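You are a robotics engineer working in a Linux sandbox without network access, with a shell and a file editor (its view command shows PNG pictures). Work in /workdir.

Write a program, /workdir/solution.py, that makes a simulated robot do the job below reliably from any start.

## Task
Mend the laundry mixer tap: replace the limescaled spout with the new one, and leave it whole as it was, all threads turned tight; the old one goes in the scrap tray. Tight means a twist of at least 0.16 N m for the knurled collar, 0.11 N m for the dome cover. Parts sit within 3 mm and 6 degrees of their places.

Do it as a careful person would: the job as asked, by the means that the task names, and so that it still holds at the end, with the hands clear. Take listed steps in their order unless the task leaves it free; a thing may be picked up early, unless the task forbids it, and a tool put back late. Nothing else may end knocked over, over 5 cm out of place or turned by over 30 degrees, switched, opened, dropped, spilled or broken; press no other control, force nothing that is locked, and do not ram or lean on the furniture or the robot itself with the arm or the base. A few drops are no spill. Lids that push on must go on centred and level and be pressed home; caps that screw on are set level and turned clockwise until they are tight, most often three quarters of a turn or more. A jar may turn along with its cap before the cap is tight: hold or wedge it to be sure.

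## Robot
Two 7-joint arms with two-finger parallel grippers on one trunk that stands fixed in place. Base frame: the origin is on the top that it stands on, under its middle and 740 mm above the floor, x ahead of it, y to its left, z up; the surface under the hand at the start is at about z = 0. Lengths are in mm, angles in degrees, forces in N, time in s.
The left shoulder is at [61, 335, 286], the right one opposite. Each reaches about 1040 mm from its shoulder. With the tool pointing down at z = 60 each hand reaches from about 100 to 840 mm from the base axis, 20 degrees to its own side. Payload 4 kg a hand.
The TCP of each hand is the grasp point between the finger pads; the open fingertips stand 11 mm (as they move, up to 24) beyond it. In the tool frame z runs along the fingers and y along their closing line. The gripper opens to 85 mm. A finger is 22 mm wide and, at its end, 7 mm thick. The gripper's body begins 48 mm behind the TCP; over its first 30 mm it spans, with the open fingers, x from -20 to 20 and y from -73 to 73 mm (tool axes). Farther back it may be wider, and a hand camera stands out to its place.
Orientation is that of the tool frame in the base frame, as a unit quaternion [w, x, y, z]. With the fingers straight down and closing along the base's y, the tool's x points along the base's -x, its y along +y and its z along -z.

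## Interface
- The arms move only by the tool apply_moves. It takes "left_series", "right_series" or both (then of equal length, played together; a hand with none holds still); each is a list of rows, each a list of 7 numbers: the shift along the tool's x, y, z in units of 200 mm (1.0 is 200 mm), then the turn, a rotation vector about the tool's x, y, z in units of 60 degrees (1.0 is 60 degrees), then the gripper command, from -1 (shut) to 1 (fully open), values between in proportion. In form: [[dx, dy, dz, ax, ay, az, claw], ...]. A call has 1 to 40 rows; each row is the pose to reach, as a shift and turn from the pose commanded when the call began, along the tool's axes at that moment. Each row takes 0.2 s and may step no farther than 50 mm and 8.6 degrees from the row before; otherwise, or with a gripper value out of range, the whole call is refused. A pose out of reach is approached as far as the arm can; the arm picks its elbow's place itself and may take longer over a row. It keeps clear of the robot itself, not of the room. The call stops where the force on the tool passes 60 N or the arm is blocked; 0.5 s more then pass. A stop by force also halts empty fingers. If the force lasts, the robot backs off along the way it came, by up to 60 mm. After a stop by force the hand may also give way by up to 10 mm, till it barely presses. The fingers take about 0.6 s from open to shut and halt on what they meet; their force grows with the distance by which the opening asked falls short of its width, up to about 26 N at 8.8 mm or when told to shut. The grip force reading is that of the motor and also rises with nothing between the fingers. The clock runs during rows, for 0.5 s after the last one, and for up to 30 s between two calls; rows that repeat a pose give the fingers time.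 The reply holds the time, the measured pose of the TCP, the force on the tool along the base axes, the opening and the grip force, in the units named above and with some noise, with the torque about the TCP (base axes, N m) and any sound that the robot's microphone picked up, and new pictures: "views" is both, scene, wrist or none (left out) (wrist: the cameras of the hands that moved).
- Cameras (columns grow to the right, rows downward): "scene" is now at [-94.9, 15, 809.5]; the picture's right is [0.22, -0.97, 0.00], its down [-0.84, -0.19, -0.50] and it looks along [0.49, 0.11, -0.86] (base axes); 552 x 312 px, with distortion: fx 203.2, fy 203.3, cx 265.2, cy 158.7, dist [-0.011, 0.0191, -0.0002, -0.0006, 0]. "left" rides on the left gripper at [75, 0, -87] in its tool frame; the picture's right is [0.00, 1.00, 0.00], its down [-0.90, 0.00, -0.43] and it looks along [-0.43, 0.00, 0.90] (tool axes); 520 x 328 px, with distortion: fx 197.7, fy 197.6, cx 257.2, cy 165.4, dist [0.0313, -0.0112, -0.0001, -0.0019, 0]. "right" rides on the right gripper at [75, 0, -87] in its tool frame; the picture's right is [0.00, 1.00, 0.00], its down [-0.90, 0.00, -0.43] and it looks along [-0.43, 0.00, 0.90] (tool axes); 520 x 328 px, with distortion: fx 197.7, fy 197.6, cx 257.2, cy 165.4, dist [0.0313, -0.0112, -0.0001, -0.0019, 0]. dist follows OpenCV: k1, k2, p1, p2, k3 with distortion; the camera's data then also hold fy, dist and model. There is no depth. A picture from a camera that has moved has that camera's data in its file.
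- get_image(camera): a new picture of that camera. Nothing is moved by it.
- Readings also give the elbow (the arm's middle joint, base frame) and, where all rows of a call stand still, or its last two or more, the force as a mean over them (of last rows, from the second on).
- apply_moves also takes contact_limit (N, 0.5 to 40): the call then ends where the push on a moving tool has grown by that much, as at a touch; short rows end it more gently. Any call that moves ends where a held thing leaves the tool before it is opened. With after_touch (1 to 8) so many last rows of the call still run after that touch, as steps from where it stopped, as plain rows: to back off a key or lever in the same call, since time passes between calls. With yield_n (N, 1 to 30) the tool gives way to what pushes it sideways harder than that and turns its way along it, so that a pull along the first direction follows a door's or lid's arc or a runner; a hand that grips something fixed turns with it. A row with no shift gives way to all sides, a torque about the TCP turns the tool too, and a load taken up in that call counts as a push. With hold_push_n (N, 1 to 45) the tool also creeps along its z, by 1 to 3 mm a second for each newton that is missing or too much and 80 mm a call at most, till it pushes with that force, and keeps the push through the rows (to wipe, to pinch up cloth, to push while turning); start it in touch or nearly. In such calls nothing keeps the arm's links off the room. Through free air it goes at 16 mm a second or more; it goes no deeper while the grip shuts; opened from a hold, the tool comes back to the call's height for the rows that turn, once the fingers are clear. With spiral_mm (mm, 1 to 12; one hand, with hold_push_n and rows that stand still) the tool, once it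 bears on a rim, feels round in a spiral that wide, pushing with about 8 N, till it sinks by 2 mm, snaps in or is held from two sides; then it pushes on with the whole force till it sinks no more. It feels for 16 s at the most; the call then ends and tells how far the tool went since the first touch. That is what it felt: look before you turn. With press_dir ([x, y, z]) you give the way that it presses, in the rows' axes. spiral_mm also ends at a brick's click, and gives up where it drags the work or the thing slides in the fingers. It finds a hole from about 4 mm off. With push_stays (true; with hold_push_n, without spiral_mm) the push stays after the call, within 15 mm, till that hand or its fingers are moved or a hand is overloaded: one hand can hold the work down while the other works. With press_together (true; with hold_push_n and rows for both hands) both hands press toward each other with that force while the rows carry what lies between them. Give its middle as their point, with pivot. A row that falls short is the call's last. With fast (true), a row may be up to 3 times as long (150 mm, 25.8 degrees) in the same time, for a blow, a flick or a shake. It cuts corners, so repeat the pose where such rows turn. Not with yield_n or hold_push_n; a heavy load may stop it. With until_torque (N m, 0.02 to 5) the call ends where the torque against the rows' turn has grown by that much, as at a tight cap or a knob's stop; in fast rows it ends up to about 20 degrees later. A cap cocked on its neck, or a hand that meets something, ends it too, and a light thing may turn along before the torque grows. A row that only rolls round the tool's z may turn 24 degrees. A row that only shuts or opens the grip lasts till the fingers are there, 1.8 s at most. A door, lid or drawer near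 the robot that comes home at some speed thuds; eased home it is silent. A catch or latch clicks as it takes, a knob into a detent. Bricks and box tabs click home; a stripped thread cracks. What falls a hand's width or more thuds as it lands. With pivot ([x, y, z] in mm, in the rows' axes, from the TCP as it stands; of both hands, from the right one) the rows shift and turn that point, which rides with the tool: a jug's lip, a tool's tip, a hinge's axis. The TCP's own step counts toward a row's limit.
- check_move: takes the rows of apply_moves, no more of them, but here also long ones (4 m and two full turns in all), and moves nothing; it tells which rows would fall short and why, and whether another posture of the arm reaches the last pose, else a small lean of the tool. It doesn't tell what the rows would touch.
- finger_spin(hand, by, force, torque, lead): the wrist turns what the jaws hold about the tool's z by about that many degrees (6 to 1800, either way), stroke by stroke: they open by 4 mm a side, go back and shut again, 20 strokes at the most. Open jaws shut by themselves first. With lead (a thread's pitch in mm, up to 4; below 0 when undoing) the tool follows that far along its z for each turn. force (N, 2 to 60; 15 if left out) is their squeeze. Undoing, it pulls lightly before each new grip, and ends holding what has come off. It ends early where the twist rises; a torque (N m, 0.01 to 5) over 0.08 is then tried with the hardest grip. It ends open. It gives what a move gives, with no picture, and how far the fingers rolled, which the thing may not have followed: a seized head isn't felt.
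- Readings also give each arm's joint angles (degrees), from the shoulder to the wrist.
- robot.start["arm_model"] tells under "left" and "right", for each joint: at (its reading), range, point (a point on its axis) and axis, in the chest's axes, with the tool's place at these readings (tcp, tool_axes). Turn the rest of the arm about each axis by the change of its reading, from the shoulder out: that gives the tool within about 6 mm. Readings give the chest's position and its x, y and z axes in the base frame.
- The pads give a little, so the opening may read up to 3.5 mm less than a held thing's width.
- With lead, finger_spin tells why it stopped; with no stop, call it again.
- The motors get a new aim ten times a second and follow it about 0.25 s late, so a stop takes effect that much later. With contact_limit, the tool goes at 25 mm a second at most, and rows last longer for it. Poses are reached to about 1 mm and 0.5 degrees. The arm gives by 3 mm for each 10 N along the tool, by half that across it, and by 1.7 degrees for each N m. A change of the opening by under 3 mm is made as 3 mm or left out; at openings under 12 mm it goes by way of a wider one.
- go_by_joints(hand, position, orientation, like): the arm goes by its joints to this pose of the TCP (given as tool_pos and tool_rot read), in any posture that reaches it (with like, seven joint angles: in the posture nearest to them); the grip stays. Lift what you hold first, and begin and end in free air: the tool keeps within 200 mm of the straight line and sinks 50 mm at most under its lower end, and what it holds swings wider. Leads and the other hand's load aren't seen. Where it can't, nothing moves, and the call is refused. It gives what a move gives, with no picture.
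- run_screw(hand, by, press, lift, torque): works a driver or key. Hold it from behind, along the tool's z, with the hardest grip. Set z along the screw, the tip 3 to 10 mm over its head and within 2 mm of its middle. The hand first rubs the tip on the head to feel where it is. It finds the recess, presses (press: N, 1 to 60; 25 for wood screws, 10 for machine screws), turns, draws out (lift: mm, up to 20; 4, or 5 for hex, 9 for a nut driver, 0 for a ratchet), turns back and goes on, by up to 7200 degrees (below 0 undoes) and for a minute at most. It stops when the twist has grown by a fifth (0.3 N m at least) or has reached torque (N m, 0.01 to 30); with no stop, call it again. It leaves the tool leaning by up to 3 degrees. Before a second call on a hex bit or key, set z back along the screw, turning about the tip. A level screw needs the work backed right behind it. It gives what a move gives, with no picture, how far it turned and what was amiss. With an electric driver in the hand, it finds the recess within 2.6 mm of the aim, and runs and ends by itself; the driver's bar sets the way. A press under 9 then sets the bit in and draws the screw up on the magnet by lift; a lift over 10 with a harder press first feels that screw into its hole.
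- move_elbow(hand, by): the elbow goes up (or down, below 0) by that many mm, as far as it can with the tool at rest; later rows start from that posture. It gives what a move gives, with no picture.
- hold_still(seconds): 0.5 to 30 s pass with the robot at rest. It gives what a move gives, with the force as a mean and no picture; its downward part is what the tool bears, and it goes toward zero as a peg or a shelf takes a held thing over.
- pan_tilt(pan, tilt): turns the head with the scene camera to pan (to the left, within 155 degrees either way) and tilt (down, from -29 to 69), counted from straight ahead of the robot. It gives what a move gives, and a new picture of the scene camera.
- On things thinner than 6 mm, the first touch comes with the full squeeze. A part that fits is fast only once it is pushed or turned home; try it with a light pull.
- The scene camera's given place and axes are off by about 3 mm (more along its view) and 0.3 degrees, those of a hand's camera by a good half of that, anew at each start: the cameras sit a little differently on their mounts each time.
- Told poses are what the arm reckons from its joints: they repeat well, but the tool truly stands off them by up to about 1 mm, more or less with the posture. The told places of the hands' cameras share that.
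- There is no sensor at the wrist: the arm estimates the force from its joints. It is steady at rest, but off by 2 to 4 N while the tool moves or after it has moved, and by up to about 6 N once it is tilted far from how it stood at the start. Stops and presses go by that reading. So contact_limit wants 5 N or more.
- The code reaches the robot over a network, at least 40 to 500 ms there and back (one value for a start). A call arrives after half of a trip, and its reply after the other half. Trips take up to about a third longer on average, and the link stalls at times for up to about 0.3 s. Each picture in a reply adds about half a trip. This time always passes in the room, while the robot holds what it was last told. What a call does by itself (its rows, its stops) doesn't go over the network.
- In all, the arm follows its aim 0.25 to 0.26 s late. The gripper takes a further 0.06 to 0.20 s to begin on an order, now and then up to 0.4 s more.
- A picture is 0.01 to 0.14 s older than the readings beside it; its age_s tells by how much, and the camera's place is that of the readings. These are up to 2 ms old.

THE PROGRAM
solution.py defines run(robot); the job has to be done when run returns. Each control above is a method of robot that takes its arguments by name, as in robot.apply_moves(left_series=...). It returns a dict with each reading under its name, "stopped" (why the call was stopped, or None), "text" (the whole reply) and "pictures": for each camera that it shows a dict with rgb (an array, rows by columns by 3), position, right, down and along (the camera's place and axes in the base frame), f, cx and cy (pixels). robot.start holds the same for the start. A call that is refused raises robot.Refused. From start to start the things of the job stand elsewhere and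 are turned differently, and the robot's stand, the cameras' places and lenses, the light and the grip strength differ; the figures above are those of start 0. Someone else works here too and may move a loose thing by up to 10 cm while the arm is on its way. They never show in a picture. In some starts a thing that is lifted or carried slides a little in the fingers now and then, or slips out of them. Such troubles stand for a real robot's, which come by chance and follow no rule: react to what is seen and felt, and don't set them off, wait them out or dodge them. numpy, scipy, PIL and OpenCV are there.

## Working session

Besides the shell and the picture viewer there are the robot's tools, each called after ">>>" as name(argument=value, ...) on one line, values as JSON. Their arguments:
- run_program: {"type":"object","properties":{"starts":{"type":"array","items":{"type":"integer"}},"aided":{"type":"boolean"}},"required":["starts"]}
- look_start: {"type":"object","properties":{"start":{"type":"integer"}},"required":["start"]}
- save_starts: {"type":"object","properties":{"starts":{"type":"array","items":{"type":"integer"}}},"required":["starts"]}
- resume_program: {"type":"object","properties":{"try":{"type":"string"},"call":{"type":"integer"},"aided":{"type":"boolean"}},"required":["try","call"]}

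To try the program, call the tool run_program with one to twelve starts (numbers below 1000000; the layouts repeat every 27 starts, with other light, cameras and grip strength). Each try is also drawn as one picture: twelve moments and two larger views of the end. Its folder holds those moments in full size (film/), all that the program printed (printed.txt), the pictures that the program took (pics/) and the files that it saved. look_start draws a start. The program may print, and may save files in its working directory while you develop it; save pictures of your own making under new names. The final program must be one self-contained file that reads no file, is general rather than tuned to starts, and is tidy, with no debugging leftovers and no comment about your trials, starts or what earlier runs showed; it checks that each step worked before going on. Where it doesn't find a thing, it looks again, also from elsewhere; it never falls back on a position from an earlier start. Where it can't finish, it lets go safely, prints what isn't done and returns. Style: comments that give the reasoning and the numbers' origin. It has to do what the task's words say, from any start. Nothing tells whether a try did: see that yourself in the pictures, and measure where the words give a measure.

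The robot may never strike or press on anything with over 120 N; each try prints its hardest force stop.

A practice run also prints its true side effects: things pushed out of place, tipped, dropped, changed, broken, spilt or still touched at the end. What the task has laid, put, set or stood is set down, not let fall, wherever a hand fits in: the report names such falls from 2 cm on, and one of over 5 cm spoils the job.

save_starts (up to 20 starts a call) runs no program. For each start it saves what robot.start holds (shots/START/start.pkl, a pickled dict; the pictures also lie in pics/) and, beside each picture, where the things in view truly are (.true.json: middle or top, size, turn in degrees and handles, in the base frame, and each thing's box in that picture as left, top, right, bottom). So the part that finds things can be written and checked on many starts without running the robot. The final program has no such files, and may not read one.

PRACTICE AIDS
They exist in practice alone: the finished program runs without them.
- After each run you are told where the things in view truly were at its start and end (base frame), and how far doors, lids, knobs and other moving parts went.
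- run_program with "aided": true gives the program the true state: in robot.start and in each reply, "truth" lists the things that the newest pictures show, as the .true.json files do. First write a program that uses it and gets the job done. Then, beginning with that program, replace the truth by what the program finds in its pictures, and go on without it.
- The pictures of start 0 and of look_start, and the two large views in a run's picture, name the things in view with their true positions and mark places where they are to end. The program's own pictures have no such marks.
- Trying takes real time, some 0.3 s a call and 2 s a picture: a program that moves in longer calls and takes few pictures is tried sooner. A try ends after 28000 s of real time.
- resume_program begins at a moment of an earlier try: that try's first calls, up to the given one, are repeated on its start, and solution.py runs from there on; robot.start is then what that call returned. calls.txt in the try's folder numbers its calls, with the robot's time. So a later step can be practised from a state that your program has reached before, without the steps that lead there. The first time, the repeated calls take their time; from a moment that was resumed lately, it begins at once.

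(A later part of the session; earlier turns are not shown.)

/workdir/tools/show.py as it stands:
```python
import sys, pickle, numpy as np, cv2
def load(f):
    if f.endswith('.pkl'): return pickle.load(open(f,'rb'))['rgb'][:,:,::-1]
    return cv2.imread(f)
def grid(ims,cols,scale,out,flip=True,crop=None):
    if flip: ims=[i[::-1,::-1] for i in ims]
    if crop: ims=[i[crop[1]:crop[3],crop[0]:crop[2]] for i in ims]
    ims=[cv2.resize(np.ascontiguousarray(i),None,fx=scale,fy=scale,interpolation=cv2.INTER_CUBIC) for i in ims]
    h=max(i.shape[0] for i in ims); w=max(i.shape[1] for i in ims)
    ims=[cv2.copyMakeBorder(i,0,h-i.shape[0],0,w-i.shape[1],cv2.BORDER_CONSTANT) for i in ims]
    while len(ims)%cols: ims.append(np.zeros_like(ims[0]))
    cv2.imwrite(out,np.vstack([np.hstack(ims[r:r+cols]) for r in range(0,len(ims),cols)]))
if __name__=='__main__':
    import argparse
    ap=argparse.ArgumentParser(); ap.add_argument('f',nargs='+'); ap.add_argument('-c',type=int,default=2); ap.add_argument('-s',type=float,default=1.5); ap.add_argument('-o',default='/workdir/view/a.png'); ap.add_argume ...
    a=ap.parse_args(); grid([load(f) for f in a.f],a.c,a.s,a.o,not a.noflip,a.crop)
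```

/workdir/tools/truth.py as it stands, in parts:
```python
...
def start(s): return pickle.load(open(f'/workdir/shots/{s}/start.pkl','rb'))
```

```bash
cd /workdir; cat runs/006_start0/printed.txt | cut -c1-220
```

```text
left t 2.1 go [300 350 420] err [ 0.4 -0.4  0.1] 0.3 F [-0.2, -1.7, 0.3] open 85.2 stop None J [32.1, -12.5, 27.6, 95.3, 5.6, 95.6, 175.4]
left t 5.2 go [230 150  40] err [-0.9  1.9 -1.1] 0.4 F [0.1, -1.3, 0.2] open 85.2 stop None J [48.5, 27.6, 2.6, 143.1, -5.7, 9.6, 139.3]
left grip 85 85.2 0.2 [-0.1, -0.9, 0.2]
 t 9.3 tool_p [229.5, 151.2, 11.3] ft_for [-0.5, -1.0, 1.9] moment [0.12, -0.06, -0.04] openin 85.2 grippe 0.1 yaw 0.1 tilt [0.11 0.23] J7 138.9 | stopped in row 13 (left hand): the force on the tool changed by as much a
 t 11.0 tool_p [229.5, 151.1, 11.3] ft_for [-0.5, -1.2, 1.4] moment [0.16, -0.04, -0.06] openin 85.2 grippe 0.1 yaw 0.1 tilt [0.11 0.23] J7 138.9 | None []
 t 11.8 tool_p [229.6, 151.0, 11.1] ft_for [-0.9, -0.8, 3.2] moment [0.08, -0.02, -0.12] openin 85.2 grippe 0.4 yaw 0.1 tilt [0.11 0.11] J7 138.9 | None ["left joints allow a turn about the tool's z of: [120.0, -360.0]"]
 t 12.8 tool_p [229.6, 150.8, 11.0] ft_for [-1.3, -1.4, 6.1] moment [0.09, 0.02, -0.16] openin 85.6 grippe 0.6 yaw -0.0 tilt [0.11 0.  ] J7 138.9 | None ["left joints allow a turn about the tool's z of: [120.0, -360.0]"]
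 t 13.7 tool_p [229.6, 150.7, 11.0] ft_for [-1.1, -1.2, 4.1] moment [0.1, 0.01, -0.14] openin 85.6 grippe 0.3 yaw -0.0 tilt [0.11 0.  ] J7 138.9 | None ["left joints allow a turn about the tool's z of: [120.0, -360.0]"]
 t 14.6 tool_p [229.4, 151.2, 11.3] ft_for [-0.7, -1.5, 1.1] moment [0.15, 0.04, -0.11] openin 85.2 grippe 0.1 yaw 0.1 tilt [0.11 0.23] J7 138.8 | None ["left joints allow a turn about the tool's z of: [120.0, -360.0]"]
 t 15.4 tool_p [229.2, 151.0, 12.4] ft_for [-0.7, -1.8, 0.1] moment [0.23, -0.05, -0.08] openin 85.2 grippe 0.1 yaw 0.1 tilt [0.11 0.23] J7 138.7 | None ["left joints allow a turn about the tool's z of: [120.0, -360.0]"]
left t 16.3 go [230 150  40] err [ 0.3  0.4 -0.1] 0.3 F [-0.2, -0.8, 0.3] open 85.2 stop None J [47.2, 27.4, 1.4, 142.7, -4.4, 10.0, 138.3]
left grip 60 60.4 0.0 [-0.7, -1.5, 0.0]
 t 20.2 tool_p [230.3, 150.3, 19.2] ft_for [0.5, -1.2, 1.3] moment [0.27, 0.09, 0.03] openin 60.4 grippe 0.4 yaw 0.1 tilt [-0.34 -0.  ] J7 138.1 | stopped in row 11 (left hand): the force on the tool changed by as much a
 t 21.9 tool_p [230.6, 150.1, 19.2] ft_for [0.7, -1.1, 0.9] moment [0.26, 0.07, 0.06] openin 60.4 grippe 0.7 yaw 0.1 tilt [-0.23 -0.  ] J7 138.1 | None []
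 t 22.8 tool_p [230.5, 150.1, 19.1] ft_for [0.4, -0.9, 3.1] moment [0.24, 0.03, 0.06] openin 60.4 grippe 0.0 yaw 0.1 tilt [-0.23 -0.11] J7 138.1 | None ["left joints allow a turn about the tool's z of: [120.0, -360.0]"]
 t 23.7 tool_p [230.5, 150.0, 19.0] ft_for [0.3, -1.0, 6.0] moment [0.27, 0.03, 0.06] openin 60.8 grippe 0.7 yaw 0.1 tilt [-0.11 -0.  ] J7 138.0 | None ["left joints allow a turn about the tool's z of: [120.0, -360.0]"]
 t 24.5 tool_p [230.5, 150.1, 19.1] ft_for [0.5, -0.8, 3.5] moment [0.27, 0.04, 0.05] openin 60.4 grippe 0.0 yaw 0.1 tilt [-0.23 -0.11] J7 138.0 | None ["left joints allow a turn about the tool's z of: [120.0, -360.0]"]
 t 25.5 tool_p [230.4, 150.2, 19.2] ft_for [0.5, -1.3, 0.6] moment [0.33, 0.06, 0.08] openin 60.4 grippe 0.1 yaw 0.1 tilt [-0.34 -0.  ] J7 138.0 | None ["left joints allow a turn about the tool's z of: [120.0, -360.0]"]
 t 26.4 tool_p [230.7, 150.2, 20.4] ft_for [0.9, -1.2, 0.3] moment [0.2, 0.14, 0.03] openin 60.4 grippe 0.1 yaw 0.1 tilt [-0.23 -0.  ] J7 138.0 | None ["left joints allow a turn about the tool's z of: [120.0, -360.0]"]
left t 27.2 go [230 150  40] err [-0.7  0.7 -0.2] 0.4 F [0.0, -0.9, -0.1] open 60.4 stop None J [47.5, 27.4, 1.3, 143.1, -3.3, 9.4, 137.3]
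left grip 48 48.4 0.1 [0.3, -1.1, -0.3]
 t 30.8 tool_p [229.4, 150.1, 21.8] ft_for [1.2, 0.4, 1.6] moment [-0.14, 0.28, 0.03] openin 48.4 grippe 0.1 yaw -0.3 tilt [ 0.11 -0.11] J7 136.9 | stopped in row 9 (left hand): the force on the tool changed by as much a
 t 32.5 tool_p [229.4, 150.0, 21.8] ft_for [1.1, 0.5, 1.3] moment [-0.13, 0.29, 0.01] openin 48.4 grippe 0.2 yaw -0.3 tilt [ 0.11 -0.11] J7 136.9 | None []
 t 33.3 tool_p [229.4, 150.0, 21.8] ft_for [0.9, 0.7, 4.2] moment [-0.13, 0.28, 0.02] openin 48.4 grippe 0.0 yaw -0.3 tilt [ 0.11 -0.11] J7 136.9 | None ["left joints allow a turn about the tool's z of: [120.0, -360.0]"]
 t 34.2 tool_p [229.4, 149.9, 21.8] ft_for [0.8, 0.8, 7.0] moment [-0.12, 0.3, 0.03] openin 48.4 grippe 0.6 yaw -0.3 tilt [ 0.11 -0.11] J7 136.8 | None ["left joints allow a turn about the tool's z of: [120.0, -360.0]"]
 t 35.0 tool_p [229.4, 150.0, 21.8] ft_for [1.0, 1.0, 4.6] moment [-0.14, 0.3, 0.03] openin 48.4 grippe 0.0 yaw -0.3 tilt [ 0.11 -0.11] J7 136.8 | None ["left joints allow a turn about the tool's z of: [120.0, -360.0]"]
 t 35.9 tool_p [229.4, 150.0, 21.8] ft_for [1.2, 0.6, 1.0] moment [-0.15, 0.3, 0.05] openin 48.4 grippe 0.1 yaw -0.3 tilt [ 0.11 -0.11] J7 136.8 | None ["left joints allow a turn about the tool's z of: [120.0, -360.0]"]
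 t 36.8 tool_p [229.5, 149.9, 22.5] ft_for [1.2, 0.3, 0.4] moment [-0.11, 0.26, 0.17] openin 48.4 grippe 0.1 yaw -0.3 tilt [ 0.11 -0.11] J7 136.8 | None ["left joints allow a turn about the tool's z of: [120.0, -360.0]"]
left t 37.7 go [230 150  40] err [0.3 0.6 0.3] 0.3 F [0.3, -0.3, 0.9] open 48.4 stop None J [47.0, 27.3, 1.0, 142.9, -2.5, 9.7, 136.2]
left grip 0 0.0 19.1 [0.3, 0.0, 1.0]
 t 41.3 tool_p [230.5, 150.2, 24.2] ft_for [1.8, -1.1, 1.4] moment [0.23, 0.27, 0.05] openin 0.0 grippe 19.2 yaw 0.2 tilt [ 0.11 -0.11] J7 135.8 | stopped in row 8 (left hand): the force on the tool changed by as much as
 t 42.9 tool_p [230.4, 150.2, 24.2] ft_for [1.7, -1.0, 1.4] moment [0.2, 0.29, 0.04] openin 0.0 grippe 19.3 yaw 0.2 tilt [ 0.11 -0.11] J7 135.8 | None []
 t 43.8 tool_p [230.4, 150.2, 24.2] ft_for [1.5, -0.9, 4.1] moment [0.22, 0.32, 0.05] openin 0.0 grippe 19.7 yaw 0.2 tilt [ 0.11 -0.11] J7 135.8 | None ["left joints allow a turn about the tool's z of: [120.0, -360.0]"]
 t 44.7 tool_p [230.4, 150.2, 24.1] ft_for [1.2, -0.6, 7.1] moment [0.22, 0.3, 0.05] openin 0.0 grippe 19.0 yaw 0.2 tilt [ 0.11 -0.11] J7 135.8 | None ["left joints allow a turn about the tool's z of: [120.0, -360.0]"]
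 t 45.6 tool_p [230.4, 150.2, 24.2] ft_for [1.4, -1.0, 4.4] moment [0.22, 0.29, 0.04] openin 0.0 grippe 19.8 yaw 0.2 tilt [ 0.11 -0.11] J7 135.8 | None ["left joints allow a turn about the tool's z of: [120.0, -360.0]"]
 t 46.5 tool_p [230.5, 150.1, 24.2] ft_for [1.6, -1.2, 1.5] moment [0.16, 0.23, 0.04] openin 0.0 grippe 19.6 yaw 0.2 tilt [ 0.11 -0.11] J7 135.7 | None ["left joints allow a turn about the tool's z of: [120.0, -360.0]"]
 t 47.3 tool_p [230.6, 150.4, 25.2] ft_for [1.4, -1.3, 1.0] moment [0.11, 0.2, 0.09] openin 0.0 grippe 19.5 yaw 0.2 tilt [ 0.11 -0.11] J7 135.7 | None ["left joints allow a turn about the tool's z of: [120.0, -360.0]"]
left t 48.4 go [230 150 100] err [-0.1  0.   0.1] 0.4 F [1.0, -1.7, 0.4] open 0.0 stop None J [46.9, 14.9, 0.6, 139.2, -0.4, 25.6, 133.9]
left grip 85 84.8 0.1 [0.1, -0.8, 0.4]
left t 52.7 go [300 350 420] err [-0.1  1.6 -0.8] 0.6 F [0.1, -0.8, 0.7] open 84.8 stop None J [33.6, -12.7, 29.1, 95.5, 5.7, 95.7, 175.6]
right t 55.1 go [420   0 280] err [-0.1 -0.5  0.7] 0.2 F [-0.8, -0.5, -0.3] open 85.2 stop None J [25.3, 28.7, -28.1, 77.0, 13.3, 77.7, 126.6]
  fine [-0.1  0.5 -0.4] 0.2 [-0.5, -0.1, -0.2]
  fine [ 0.  -0.3 -0.4] 0.57 [-0.3, 0.1, 0.4]
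  fine [ 0.1 -0.3 -0.3] 0.2 [0.2, 0.5, 0.4]
  fine [0.2 0.8 0.5] 0.53 [-0.1, 0.7, 1.0]
  fine [ 0.3 -0.3 -0.4] 0.2 [-0.3, 0.3, 0.6]
right grip 62 62.0 0.0 [-0.2, 0.2, 0.6]
right t 62.8 go [420   0 197] err [-0.7 -0.4  0.2] 0.2 F [2.9, 1.5, 0.0] open 62.4 stop None J [25.4, 32.7, -27.3, 86.8, 15.9, 64.4, 124.0]
  fine [ 0.3 -0.5  0.5] 0.16 [2.5, 1.4, -0.1]
  fine [-0.1  0.9 -0.7] 0.47 [2.3, 1.4, 0.0]
  fine [ 0.4 -0.4  0.1] 0.16 [2.0, 1.3, -0.5]
  fine [-0.7 -0.3  0.1] 0.16 [2.2, 1.1, -0.3]
  fine [0.2 0.2 0.5] 0.68 [1.7, 1.0, -0.8]
right grip 0 44.8 25.7 [1.7, -1.7, -0.3]
 t 69.2 tool_p [420.1, -0.4, 197.3] ft_for [1.7, -1.7, -0.3] moment [-0.21, 0.09, 0.09] openin 44.8 grippe 25.7 yaw -0.1 tilt [ 0.46 -0.34] J7 123.4 | None ["right joints allow a turn about the tool's z of: [360.0, -90.0
t: 69.2
left_tool_pos: [300.2, 351.1, 418.9]
left_tool_rot: [-0.001, 0.001, 1.0, -0.003]
left_ft_force: [-0.1, -0.8, 0.6]
left_mean force: [0.01, -0.85, 0.59]
left_moment: [0.18, 0.08, 0.13]
left_opening: 84.8
left_gripper_force: 0.0
left_joint angles: [33.6, -12.6, 29.0, 95.4, 5.8, 95.7, 175.5]
left_elbow: [-9.9, 383.8, 697.0]
right_tool_pos: [420.1, -0.4, 197.3]
right_tool_rot: [0.004, 0.001, 1.0, -0.003]
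right_ft_force: [1.7, -1.7, -0.3]
right_mean force: [1.69, -0.72, -0.25]
right_moment: [-0.21, 0.09, 0.09]
right_opening: 44.8
right_gripper_force: 25.7
right_joint angles: [25.8, 32.7, -27.1, 86.9, 16.5, 64.4, 123.4]
right_elbow: [265.0, -238.2, 642.1]
right joints allow a turn about the tool's z of: [360.0, -90.0]
chest position: [0.0, 0.2, 285.8]
chest axes: [[1.0, 0.0, 0.0], [0.0, 1.0, 0.0], [0.0, 0.0, 1.0]]
head pan, tilt: [13.0, 59.8]
 t 70.5 tool_p [420.1, -0.4, 197.3] ft_for [2.6, -1.4, -4.6] moment [-0.2, 0.08, 0.08] openin 44.8 grippe 25.5 yaw -0.1 tilt [ 0.46 -0.34] J7 123.4 | None ["right joints allow a turn about the tool's z of: [360.0, -90.0]
 t 71.3 tool_p [420.1, -0.4, 197.3] ft_for [3.5, -0.8, -9.1] moment [-0.18, 0.07, 0.08] openin 44.8 grippe 25.7 yaw -0.1 tilt [ 0.46 -0.34] J7 123.4 | None ["right joints allow a turn about the tool's z of: [360.0, -90.0
 t 72.2 tool_p [420.0, -0.1, 203.3] ft_for [2.5, -1.1, -2.5] moment [-0.2, 0.11, 0.0] openin 44.8 grippe 25.9 yaw -0.1 tilt [ 0.46 -0.34] J7 123.5 | None ["right joints allow a turn about the tool's z of: [360.0, -90.0]"
 t 73.1 tool_p [420.0, -0.2, 205.3] ft_for [1.9, 0.2, -2.2] moment [-0.21, 0.17, 0.01] openin 44.8 grippe 25.6 yaw -0.1 tilt [ 0.46 -0.34] J7 123.6 | None ["right joints allow a turn about the tool's z of: [360.0, -90.0]
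 t 74.0 tool_p [420.1, -0.3, 206.5] ft_for [2.4, -1.2, -2.9] moment [-0.18, 0.19, -0.01] openin 44.8 grippe 25.7 yaw -0.1 tilt [ 0.46 -0.46] J7 123.6 | None ["right joints allow a turn about the tool's z of: [360.0, -90.
 t 74.9 tool_p [420.0, 0.0, 208.4] ft_for [1.8, -0.3, -2.7] moment [-0.15, 0.2, -0.05] openin 44.8 grippe 26.2 yaw -0.1 tilt [ 0.46 -0.46] J7 123.7 | None ["right joints allow a turn about the tool's z of: [360.0, -90.0]
 t 75.7 tool_p [420.0, -0.0, 210.3] ft_for [1.7, -0.6, -2.5] moment [-0.21, 0.11, -0.1] openin 44.8 grippe 25.7 yaw -0.1 tilt [ 0.46 -0.46] J7 123.7 | None ["right joints allow a turn about the tool's z of: [360.0, -90.0
 t 76.6 tool_p [419.8, 0.5, 212.8] ft_for [1.1, 1.7, -1.7] moment [-0.21, 0.05, -0.01] openin 44.8 grippe 25.6 yaw 0.0 tilt [ 0.46 -0.23] J7 123.9 | None ["right joints allow a turn about the tool's z of: [360.0, -90.0]"
 t 77.4 tool_p [419.9, 0.0, 214.6] ft_for [0.8, 1.4, -2.2] moment [-0.29, -0.04, 0.01] openin 44.8 grippe 25.6 yaw -0.1 tilt [ 0.46 -0.46] J7 123.9 | None ["right joints allow a turn about the tool's z of: [360.0, -90.0]
 t 78.3 tool_p [419.8, 0.1, 216.9] ft_for [0.2, 1.7, -1.9] moment [-0.29, -0.12, 0.05] openin 44.8 grippe 26.0 yaw -0.1 tilt [ 0.46 -0.46] J7 124.0 | None ["right joints allow a turn about the tool's z of: [360.0, -90.0]
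 t 79.2 tool_p [419.9, 0.2, 218.7] ft_for [0.2, 1.5, -2.4] moment [-0.32, -0.06, 0.01] openin 44.8 grippe 25.5 yaw -0.1 tilt [ 0.46 -0.46] J7 124.0 | None ["right joints allow a turn about the tool's z of: [360.0, -90.0]
 t 80.0 tool_p [420.0, 0.2, 221.1] ft_for [0.6, 1.2, -2.6] moment [-0.22, 0.0, -0.04] openin 44.8 grippe 25.9 yaw -0.1 tilt [ 0.46 -0.46] J7 124.1 | None ["right joints allow a turn about the tool's z of: [360.0, -90.0]"
 t 80.9 tool_p [419.9, 0.1, 222.9] ft_for [0.6, 1.2, -2.7] moment [-0.22, -0.01, 0.05] openin 44.8 grippe 25.6 yaw -0.1 tilt [ 0.46 -0.46] J7 124.1 | None ["right joints allow a turn about the tool's z of: [360.0, -90.0]
 t 81.8 tool_p [420.0, 0.3, 225.1] ft_for [0.0, 0.8, -2.4] moment [-0.1, -0.08, -0.02] openin 44.8 grippe 25.6 yaw -0.1 tilt [ 0.46 -0.46] J7 124.2 | None ["right joints allow a turn about the tool's z of: [360.0, -90.0]
   TRUE tap handle [382.0, 1.0, 218.0] -90.0 0 [198.0, 238.0]
 t 83.3 tool_p [419.9, 0.5, 265.6] ft_for [1.7, 1.0, -2.8] moment [-0.19, -0.01, 0.02] openin 44.8 grippe 26.2 yaw -0.1 tilt [ 0.46 -0.34] J7 125.2 | None ["right joints allow a turn about the tool's z of: [360.0, -90.0]
 t 85.1 tool_p [419.9, 0.4, 265.1] ft_for [1.7, 1.0, -2.7] moment [-0.18, -0.01, 0.02] openin 44.8 grippe 25.1 yaw -0.1 tilt [ 0.46 -0.46] J7 125.2 | None []
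   TRUE new spout [301.0, -201.0, 59.0] -109.0 0 [20.0, 97.0]
   TRUE glide ring [419.0, 0.0, 134.0] -90.0 1 [130.0, 139.0]
   TRUE knurled collar [420.0, 0.0, 145.0] -90.0 0 [139.0, 151.0]
   TRUE dome cover [420.0, 0.0, 160.0] -90.0 0 [151.0, 169.0]
   TRUE tap handle [382.0, 1.0, 258.0] -90.0 0 [238.0, 278.0]
   TRUE limescaled spout [341.0, 0.0, 117.0] -90.0 1 [77.0, 158.0]
   TRUE mixer scrap [467.0, 304.0, 4.0] -59.0 None None
   TRUE spout stand [311.0, -204.0, 24.0] -109.0 0 [0.0, 48.0]
   TRUE scrap tray [467.0, 304.0, 14.0] -59.0 0 [0.0, 28.0]
   TRUE leaflet [610.0, -319.0, 133.0] -88.0 0 [0.0, 265.0]
```

```bash
cd /workdir; cat > tools/base.py <<'E'
import numpy as np, cv2, pickle, time, builtins
from scipy.spatial.transform import Rotation as Rot
LOG = open('log.txt', 'w')
def print(*a):
    builtins.print(*a, file=LOG, flush=True)
def quat_to_R(q):
    return Rot.from_quat([q[1], q[2], q[3], q[0]]).as_matrix()
def R_to_quat(R):
    x, y, z, w = Rot.from_matrix(R).as_quat()
    return [w, x, y, z]
def Rz(a):
    return Rot.from_euler('z', a, degrees=True).as_matrix()
def Rax(ax, a):
    ax = np.asarray(ax, float)
    return Rot.from_rotvec(ax / np.linalg.norm(ax) * np.radians(a)).as_matrix()
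DOWN = np.diag([-1.0, 1.0, -1.0])
CAM_P = np.array([75.0, 0, -87.0])
CAM_R = np.array([[0, 1, 0], [-0.9014, 0, -0.433], [-0.433, 0, 0.9014]]).T
def tip(w): return 11.2 + np.sqrt(57.15**2 - (w/2 - 5.3)**2) - 43.4
def tool_for_cam(pos, along, up=(0, 0, -1)):
    along = np.asarray(along, float); along /= np.linalg.norm(along)
    right = np.cross(along, up); right /= np.linalg.norm(right)
    down = np.cross(along, right)
    Rc = np.column_stack([right, down, along])
    R = Rc @ CAM_R.T
    u, _, vt = np.linalg.svd(R); R = u @ vt
    return np.asarray(pos, float) - R @ CAM_P, R
def f1(v): return ' '.join('%.1f' % x for x in v)
def f2(v): return ' '.join('%.2f' % x for x in v)
class Arm:
    def __init__(s, robot, side):
        s.r = robot; s.side = side
        s.claw = -1.0 if robot.start[side + '_gripper_force'] > 5 else robot.start[side + '_opening'] / 42.6 - 1
        s.claw = min(s.claw, 1)
        s.update(robot.start); s.sync()
    def update(s, rep):
        s.last = rep
        s.p = np.array(rep[s.side + '_tool_pos'], float)
        s.R = quat_to_R(rep[s.side + '_tool_rot'])
        s.F = np.array(rep[s.side + '_ft_force'])
    def sync(s): s.cp = s.p.copy(); s.cR = s.R.copy()
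    def brief(s, tag=''):
        rep = s.last; side = s.side
        extra = [l for l in rep['text'].split('\n') if not l.startswith(('left_', 'right_', 'chest', 'head', 't:', 'left joints', 'right joints'))]
        R = s.R
        yaw = np.degrees(np.arctan2(-R[1, 0], -R[0, 0])); tilt = np.degrees(R[:2, 2])
        print(side[0], tag, 't%.0f' % rep['t'], 'p', f1(s.p), 'F', f1(s.F), 'M', f2(rep[side + '_moment']), 'w', rep[side + '_opening'], 'g', rep[side + '_gripper_force'], 'yaw %.1f' % yaw, 'tilt', f1(tilt), 'J7 %.0f' % rep[side + '_joint angles'][6], *extra)
    def go(s, p, R=None, step=40, turn=8, n=1, quiet=False, **kw):
        R = s.cR if R is None else R; p = np.asarray(p, float)
        while True:
            d = s.cR.T @ (p - s.cp)
            rv = np.degrees(Rot.from_matrix(s.cR.T @ R).as_rotvec())
            N = max(n, int(np.ceil(max(np.linalg.norm(d) / step, np.linalg.norm(rv) / turn))))
            m = min(N, 40)
            rows = [[*(d * k / N / 200), *(rv * k / N / 60), s.claw] for k in range(1, m + 1)]
            rep = s.r.apply_moves(**{s.side + '_series': rows}, **kw); s.update(rep)
            s.cp = s.cp + s.cR @ d * m / N; s.cR = s.cR @ Rot.from_rotvec(np.radians(rv) * m / N).as_matrix()
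            if rep['stopped'] or 'hold_push_n' in kw or 'yield_n' in kw: s.sync(); break
            if m == N: break
        if not quiet or rep['stopped']: s.brief('go')
        return rep
    def mv(s, d, turn=0, n=1, **kw):
        return s.go(s.cp + np.asarray(d, float), Rz(turn) @ s.cR, n=n, **kw)
    def grip(s, w):
        s.claw = float(np.clip(w / 42.5 - 1, -1, 1))
        rep = s.r.apply_moves(**{s.side + '_series': [[0] * 6 + [s.claw]]}); s.update(rep); s.brief('grip')
        return rep
    def spin(s, **kw):
        rep = s.r.finger_spin(hand=s.side, **kw); s.update(rep); s.sync(); s.brief('spin %s' % kw)
        s.claw = -1.0 if rep[s.side + '_gripper_force'] > 5 else min(1, rep[s.side + '_opening'] / 42.6 - 1)
        return rep
    def hold(s, t=0.5):
        s.update(s.r.hold_still(seconds=t)); s.brief('hold')
    def pic(s, name, names=()):
        rep = s.r.get_image(camera=s.side)
        pic = dict(rep['pictures'][s.side]); pic['truth'] = rep.get('truth'); pic['p'] = s.p; pic['R'] = s.R; pic['w'] = rep[s.side + '_opening']
        pickle.dump(pic, open(f'{name}.pkl', 'wb'))
        T = {t['name']: t for t in rep.get('truth', [])}
        for n, t in T.items():
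            if any(k in n for k in names):
                print('   TRUE', n, t.get('centre', t.get('top')), t['yaw'], t.get('tilt'), t.get('foot_top_z'))
        return T
E
cat > exp1.py <<'E'
def run(robot):
    a = Arm(robot, 'right'); b = Arm(robot, 'left')
    a.go([420, 0, 280], DOWN)
    a.go([230, 130, 280]); a.go([230, 130, 40])
    a.mv([0, 0, -20], n=10, contact_limit=6)
    a.grip(62); a.go([230, 130, 100], DOWN); a.pic('h3', ['handle']); a.go([230, 130, 280])
    a.go([420, 0, 260]); a.pic('d0'); a.go([420, 0, 215]); a.pic('d1')
    a.go([420, 0, 153 + tip(48)]); a.pic('d2', ['dome'])
    a.grip(0)
    for k in range(6): a.mv([0,0,0], 5)
    a.pic('d3', ['dome', 'collar'])
    a.mv([0,0,0], 90, n=12); a.pic('d4', ['dome', 'collar'])
    a.grip(58); a.mv([0,0,0], -120); a.grip(0)
    a.spin(by=-180, lead=-1.5, force=20); a.pic('d5', ['dome', 'collar'])
    a.spin(by=-180, lead=-1.5, force=20); a.pic('d6', ['dome', 'collar'])
    a.spin(by=-720, lead=-1.5, force=20); a.pic('d7', ['dome', 'collar'])
E
cat tools/base.py exp1.py > solution.py
```

```text
(no output)
```

>>> resume_program(try="006_start0", call=75, aided=true)

```text
start 0: the program crashed; ended at 96 s after 7 calls; force stops 0; side effects: none; picture: runs/007_start0/film.png
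truly, at the start (base frame, mm): new spout middle [301.0, -201.0, 59.0], turned -109.0 degrees; glide ring middle [419.0, 0.0, 134.0], turned -90.0 degrees; knurled collar middle [420.0, 0.0, 145.0], turned -90.0 degrees; dome cover middle [420.0, 0.0, 160.0], turned -90.0 degrees; tap handle middle [382.0, 0.0, 190.0], turned -90.0 degrees; limescaled spout middle [341.0, 0.0, 117.0], turned -90.0 degrees; mixer scrap top [467.0, 304.0, 4.0], turned -59.0 degrees; spout stand middle [311.0, -204.0, 24.0], turned -109.0 degrees; leaflet middle [610.0, -319.0, 133.0], turned -88.0 degrees
truly, at the end (base frame, mm): new spout middle [301.0, -201.0, 59.0], turned -109.0 degrees; glide ring middle [419.0, 0.0, 134.0], turned -90.0 degrees; knurled collar middle [420.0, 0.0, 145.0], turned -90.0 degrees; dome cover middle [420.0, 0.0, 160.0], turned -90.0 degrees; tap handle middle [191.0, 130.0, 20.0], turned -90.0 degrees; limescaled spout middle [341.0, 0.0, 117.0], turned -90.0 degrees; mixer scrap top [467.0, 304.0, 4.0], turned -59.0 degrees; scrap tray middle [467.0, 304.0, 14.0], turned -59.0 degrees; spout stand middle [311.0, -204.0, 24.0], turned -109.0 degrees
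Traceback (most recent call last):
  File "solution.py", line 88, in run
    a.grip(62); a.go([230, 130, 100], DOWN); a.pic('h3', ['handle']); a.go([230, 130, 280])
                                             ~~~~~^^^^^^^^^^^^^^^^^^
  File "solution.py", line 76, in pic
    pic = dict(rep['pictures'][s.side]); pic['truth'] = rep.get('truth'); pic['p'] = s.p; pic['R'] = s.R; pic['w'] = rep[s.side + '_opening']
                                                                                                                     ~~~^^^^^^^^^^^^^^^^^^^^^
KeyError: 'right_opening'
```

```bash
cd /workdir; cat $(ls -d runs/* | tail -1)/log.txt
```

```text
r go t87 p 420.6 -0.1 280.3 F 1.5 1.5 -1.3 M -0.28 0.08 0.02 w 44.8 g 25.5 yaw -0.1 tilt -0.1 0.0 J7 126
r go t89 p 229.8 129.5 280.0 F 0.0 0.5 -2.2 M -0.03 -0.22 0.04 w 44.8 g 25.7 yaw 0.3 tilt -0.1 0.3 J7 99
r go t91 p 229.5 130.7 41.1 F 0.4 0.4 -0.3 M -0.05 0.08 0.00 w 44.8 g 25.6 yaw 0.3 tilt -0.2 0.3 J7 91
r go t94 p 229.5 130.8 27.3 F -0.2 0.7 0.1 M -0.14 -0.19 0.00 w 44.8 g 25.7 yaw 0.3 tilt -0.2 0.2 J7 90 stopped in row 10 (right hand): the force on the tool changed by as much as was asked; the commanded pose now lies on the row's line, as far along as the tool got
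r grip t94 p 229.5 130.8 27.2 F -0.2 0.8 -0.3 M -0.12 -0.15 0.01 w 62.4 g 0.0 yaw 0.3 tilt -0.2 0.2 J7 90
r go t96 p 229.6 129.7 100.0 F -0.5 1.0 -1.3 M -0.11 -0.22 -0.09 w 62.4 g 0.1 yaw -0.2 tilt 0.3 0.3 J7 92
```

```bash
cd /workdir; sed -i "s/pic\['w'\] = rep\[s.side + '_opening'\]/pic['w'] = s.last[s.side + '_opening']/" tools/base.py; cat tools/base.py exp1.py > solution.py; cat > tools/lg <<'E'
#!/bin/bash
cat $(ls -d /workdir/runs/* | tail -1)/log.txt | cut -c1-${1:-330}
E
chmod +x tools/lg
```

```text
(no output)
```

>>> resume_program(try="006_start0", call=75, aided=true)

```text
start 0: the program ran to its end; ended at 188 s after 33 calls; force stops 0; side effects: mixer dome is still touched; picture: runs/008_start0/film.png
truly, at the start (base frame, mm): new spout middle [301.0, -201.0, 59.0], turned -109.0 degrees; glide ring middle [419.0, 0.0, 134.0], turned -90.0 degrees; knurled collar middle [420.0, 0.0, 145.0], turned -90.0 degrees; dome cover middle [420.0, 0.0, 160.0], turned -90.0 degrees; tap handle middle [382.0, 0.0, 190.0], turned -90.0 degrees; limescaled spout middle [341.0, 0.0, 117.0], turned -90.0 degrees; mixer scrap top [467.0, 304.0, 4.0], turned -59.0 degrees; spout stand middle [311.0, -204.0, 24.0], turned -109.0 degrees; leaflet middle [610.0, -319.0, 133.0], turned -88.0 degrees
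truly, at the end (base frame, mm): new spout middle [301.0, -201.0, 59.0], turned -109.0 degrees; glide ring middle [419.0, 0.0, 134.0], turned -90.0 degrees; knurled collar middle [420.0, 0.0, 145.0], turned -90.0 degrees; dome cover middle [420.0, -1.0, 168.0], turned -84.0 degrees; tap handle middle [192.0, 130.0, 20.0], turned -90.0 degrees; limescaled spout middle [341.0, 0.0, 117.0], turned -90.0 degrees; mixer scrap top [467.0, 304.0, 4.0], turned -59.0 degrees; spout stand middle [311.0, -204.0, 24.0], turned -109.0 degrees; scrap tray middle [467.0, 304.0, 14.0], turned -59.0 degrees; leaflet middle [610.0, -319.0, 133.0], turned -88.0 degrees
```

```bash
cd /workdir; tools/lg | tail -n +7
```

```text
   TRUE tap handle [192.0, 130.0, 20.0] -90.0 0 [0.0, 40.0]
r go t98 p 229.4 130.2 280.2 F 0.0 1.1 -1.3 M -0.21 -0.08 0.08 w 62.4 g 0.0 yaw -0.1 tilt 0.2 0.1 J7 98
r go t101 p 418.8 -0.1 260.1 F 1.4 0.1 -1.4 M -0.14 0.13 -0.09 w 62.4 g 0.0 yaw -0.1 tilt 0.3 -0.2 J7 126
r go t102 p 418.5 0.3 215.3 F 0.9 0.5 0.9 M -0.02 0.12 0.14 w 62.4 g 0.2 yaw -0.2 tilt 0.2 -0.2 J7 124
r go t104 p 418.6 0.0 176.3 F -1.4 -0.3 -1.6 M 0.04 -0.21 0.07 w 62.4 g 0.1 yaw -0.2 tilt 0.3 -0.1 J7 124
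   TRUE dome cover [420.0, 0.0, 160.0] -90.0 0 [151.0, 169.0]
r grip t106 p 418.6 -0.2 176.3 F -1.2 -0.1 -1.3 M 0.01 -0.18 0.04 w 48.0 g 25.8 yaw -0.2 tilt 0.3 -0.3 J7 124
r go t107 p 418.6 -0.4 176.3 F -3.1 -1.4 -1.1 M 0.05 -0.20 -0.18 w 48.0 g 25.6 yaw 4.7 tilt 0.2 -0.3 J7 128
r go t108 p 418.7 -0.8 176.2 F -2.1 -3.3 -1.1 M 0.01 -0.09 -0.18 w 48.0 g 25.6 yaw 9.8 tilt 0.3 -0.3 J7 132
r go t108 p 418.8 -1.0 176.2 F -2.2 -3.7 -0.5 M 0.04 0.01 -0.23 w 48.0 g 25.5 yaw 14.8 tilt 0.2 -0.4 J7 136
r go t109 p 418.9 -1.3 176.2 F -1.8 -3.2 -1.0 M -0.16 -0.06 -0.04 w 48.0 g 25.9 yaw 19.8 tilt 0.1 -0.3 J7 141
r go t110 p 418.9 -1.4 176.2 F -1.6 -3.3 0.2 M -0.15 0.04 -0.09 w 48.0 g 25.5 yaw 24.6 tilt -0.0 -0.4 J7 145
r go t111 p 419.0 -1.6 176.2 F -0.5 -1.7 0.9 M -0.37 -0.08 0.04 w 48.0 g 25.8 yaw 30.0 tilt 0.0 -0.5 J7 149
   TRUE knurled collar [420.0, 0.0, 145.0] -90.0 0 [139.0, 151.0]
   TRUE dome cover [420.0, 0.0, 160.0] -60.0 0 [151.0, 169.0]
r go t114 p 420.1 -1.5 177.1 F 4.3 -0.2 2.0 M -0.48 -0.19 0.00 w 48.0 g 25.7 yaw 96.8 tilt 0.7 -0.1 J7 175 right hand out of reach, approached as far as the arm can: row 10 (row 10: joint 6, 7 at its end (1 is at the shoulder); short by 2.0 mm and 8.0 degrees)
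   TRUE knurled collar [420.0, 0.0, 145.0] -90.0 0 [139.0, 151.0]
   TRUE dome cover [420.0, 0.0, 161.0] 7.0 0 [152.0, 170.0]
r grip t116 p 420.1 -1.6 177.1 F 0.8 2.4 0.3 M -0.40 0.05 0.00 w 58.0 g 0.0 yaw 96.8 tilt 0.8 -0.1 J7 175
r go t120 p 417.6 -0.5 175.1 F 0.8 1.4 1.1 M -0.25 -0.06 0.09 w 58.0 g 0.0 yaw -22.8 tilt 0.2 -0.0 J7 66
r grip t122 p 418.0 1.0 175.5 F 3.1 5.0 0.8 M -0.36 -0.02 0.14 w 48.0 g 25.7 yaw -22.8 tilt 0.3 0.2 J7 66
r spin {'by': -180, 'lead': -1.5, 'force': 20} t144 p 420.0 -0.1 176.6 F 0.5 0.3 -0.5 M 0.03 -0.04 -0.04 w 70.8 g 0.2 yaw -22.6 tilt 0.6 0.5 J7 73 fingers rolled: -180.0 strokes: 3
   TRUE knurled collar [420.0, 0.0, 145.0] -90.0 0 [139.0, 151.0]
   TRUE dome cover [420.0, 0.0, 161.0] -173.0 0 [152.0, 170.0]
r spin {'by': -180, 'lead': -1.5, 'force': 20} t166 p 420.5 0.0 177.7 F 0.7 1.9 -0.3 M -0.22 -0.08 0.01 w 70.8 g 0.0 yaw -22.3 tilt 0.6 0.6 J7 79 fingers rolled: -180.0 strokes: 3
   TRUE knurled collar [420.0, 0.0, 145.0] -90.0 0 [139.0, 151.0]
   TRUE dome cover [420.0, 0.0, 162.0] 7.0 0 [153.0, 171.0]
r spin {'by': -720, 'lead': -1.5, 'force': 20} t188 p 420.7 -0.4 184.0 F 1.6 1.1 -2.3 M -0.17 0.14 0.01 w 48.0 g 25.2 yaw 67.8 tilt 0.3 0.5 J7 163 fingers rolled: -270.0 strokes: 3 stopped: it has come off its thread and is still held
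   TRUE knurled collar [420.0, 0.0, 145.0] -90.0 0 [139.0, 151.0]
   TRUE dome cover [420.0, -1.0, 169.0] -84.0 1 [159.0, 178.0]
```

```bash
cd /workdir; cat > exp1.py <<'E'
def run(robot):
    a = Arm(robot, 'right'); b = Arm(robot, 'left')
    a.mv([0,0,40], n=8); a.pic('e0', ['dome']); a.go([420, 0, 260], DOWN); a.pic('e1', ['dome'])
    a.go([330, 150, 260]); a.go([330, 150, 40])
    a.mv([0, 0, -20], n=10, contact_limit=6)
    a.grip(62); a.go([330, 150, 100], DOWN); a.pic('e2', ['dome']); a.go([330, 150, 260])
    a.go([420, 0, 230]); a.pic('c0')
    a.go([420, 0, 140.5 + tip(48)], Rz(-60) @ DOWN); a.pic('c1', ['collar'])
    a.spin(by=-180, lead=-1.5, force=30, torque=0.5); a.pic('c2', ['collar', 'ring'])
    for k in range(4):
        r = a.spin(by=-360, lead=-1.5, force=20); a.pic('c3', ['collar', 'ring'])
        if 'come off' in r['text']: break
    a.mv([0,0,60], n=10); a.pic('c4', ['collar']); a.go([420, 0, 260], DOWN); a.pic('c5', ['collar'])
    a.go([180, -80, 260]); a.go([180, -80, 40])
    a.mv([0, 0, -20], n=10, contact_limit=6)
    a.grip(62); a.go([180, -80, 100], DOWN); a.pic('c6', ['collar']); a.go([180, -80, 260])
    a.go([420, 0, 230]); a.pic('g0')
    a.go([420, 0, 131.5 + tip(50)], contact_limit=10); a.pic('g1', ['ring'])
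    a.grip(0); a.pic('g2', ['ring'])
    for k in range(5): a.mv([0,0,3])
    a.pic('g3', ['ring', 'lime'])
    a.mv([0,0,60], n=10); a.pic('g4', ['ring']); a.go([420, 0, 260], DOWN); a.pic('g5', ['ring'])
    a.go([200, 220, 260]); a.go([200, 220, 40])
    a.mv([0, 0, -20], n=10, contact_limit=6)
    a.grip(62); a.go([200, 220, 100], DOWN); a.pic('g6', ['ring']); a.go([200, 220, 260]); a.pic('g7', ['ring'])
    a.go([420, 0, 230]); a.pic('s0')
E
cat tools/base.py exp1.py > solution.py; d=runs/008_start0; tail -1 $d/calls.txt; python3 tools/show.py runs/006_start0/h1.pkl runs/006_start0/h2.pkl $d/h3.pkl $d/d0.pkl $d/d1.pkl $d/d3.pkl -c 3 -s 2.5 --crop 150 80 370 260
```

```text
108 187.9 s get_image
```

View /workdir/view/a.png

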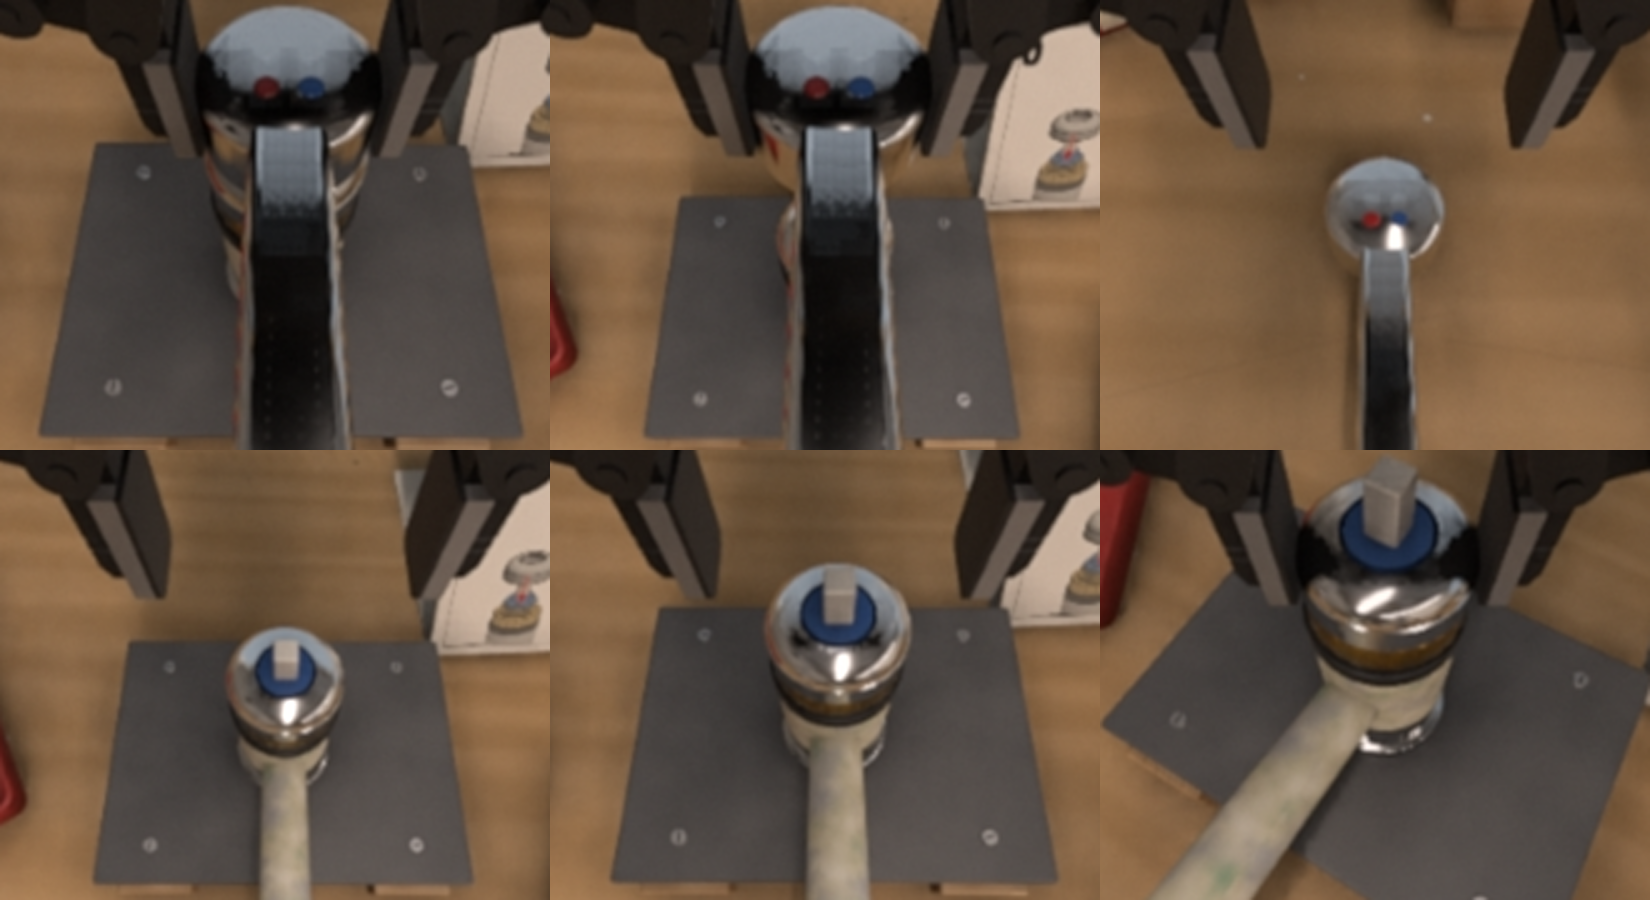

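>>> resume_program(try="008_start0", call=108, aided=true)

```text
start 0: the program ran to its end; ended at 455 s after 62 calls; force stops 0; side effects: none; picture: runs/009_start0/film.png
truly, at the start (base frame, mm): new spout middle [301.0, -201.0, 59.0], turned -109.0 degrees; glide ring middle [419.0, 0.0, 134.0], turned -90.0 degrees; knurled collar middle [420.0, 0.0, 145.0], turned -90.0 degrees; dome cover middle [420.0, 0.0, 160.0], turned -90.0 degrees; tap handle middle [382.0, 0.0, 190.0], turned -90.0 degrees; limescaled spout middle [341.0, 0.0, 117.0], turned -90.0 degrees; mixer scrap top [467.0, 304.0, 4.0], turned -59.0 degrees; spout stand middle [311.0, -204.0, 24.0], turned -109.0 degrees; leaflet middle [610.0, -319.0, 133.0], turned -88.0 degrees
truly, at the end (base frame, mm): new spout middle [301.0, -201.0, 59.0], turned -109.0 degrees; glide ring middle [200.0, 218.0, 4.0], turned -88.0 degrees; knurled collar middle [200.0, 218.0, 14.0], turned 42.0 degrees; dome cover middle [329.0, 150.0, 9.0], turned -151.0 degrees; tap handle middle [192.0, 130.0, 20.0], turned -90.0 degrees; limescaled spout middle [342.0, -2.0, 117.0], turned -88.0 degrees; mixer scrap top [467.0, 304.0, 4.0], turned -59.0 degrees; spout stand middle [311.0, -204.0, 24.0], turned -109.0 degrees; scrap tray middle [467.0, 304.0, 14.0], turned -59.0 degrees; leaflet middle [610.0, -319.0, 133.0], turned -88.0 degrees
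```

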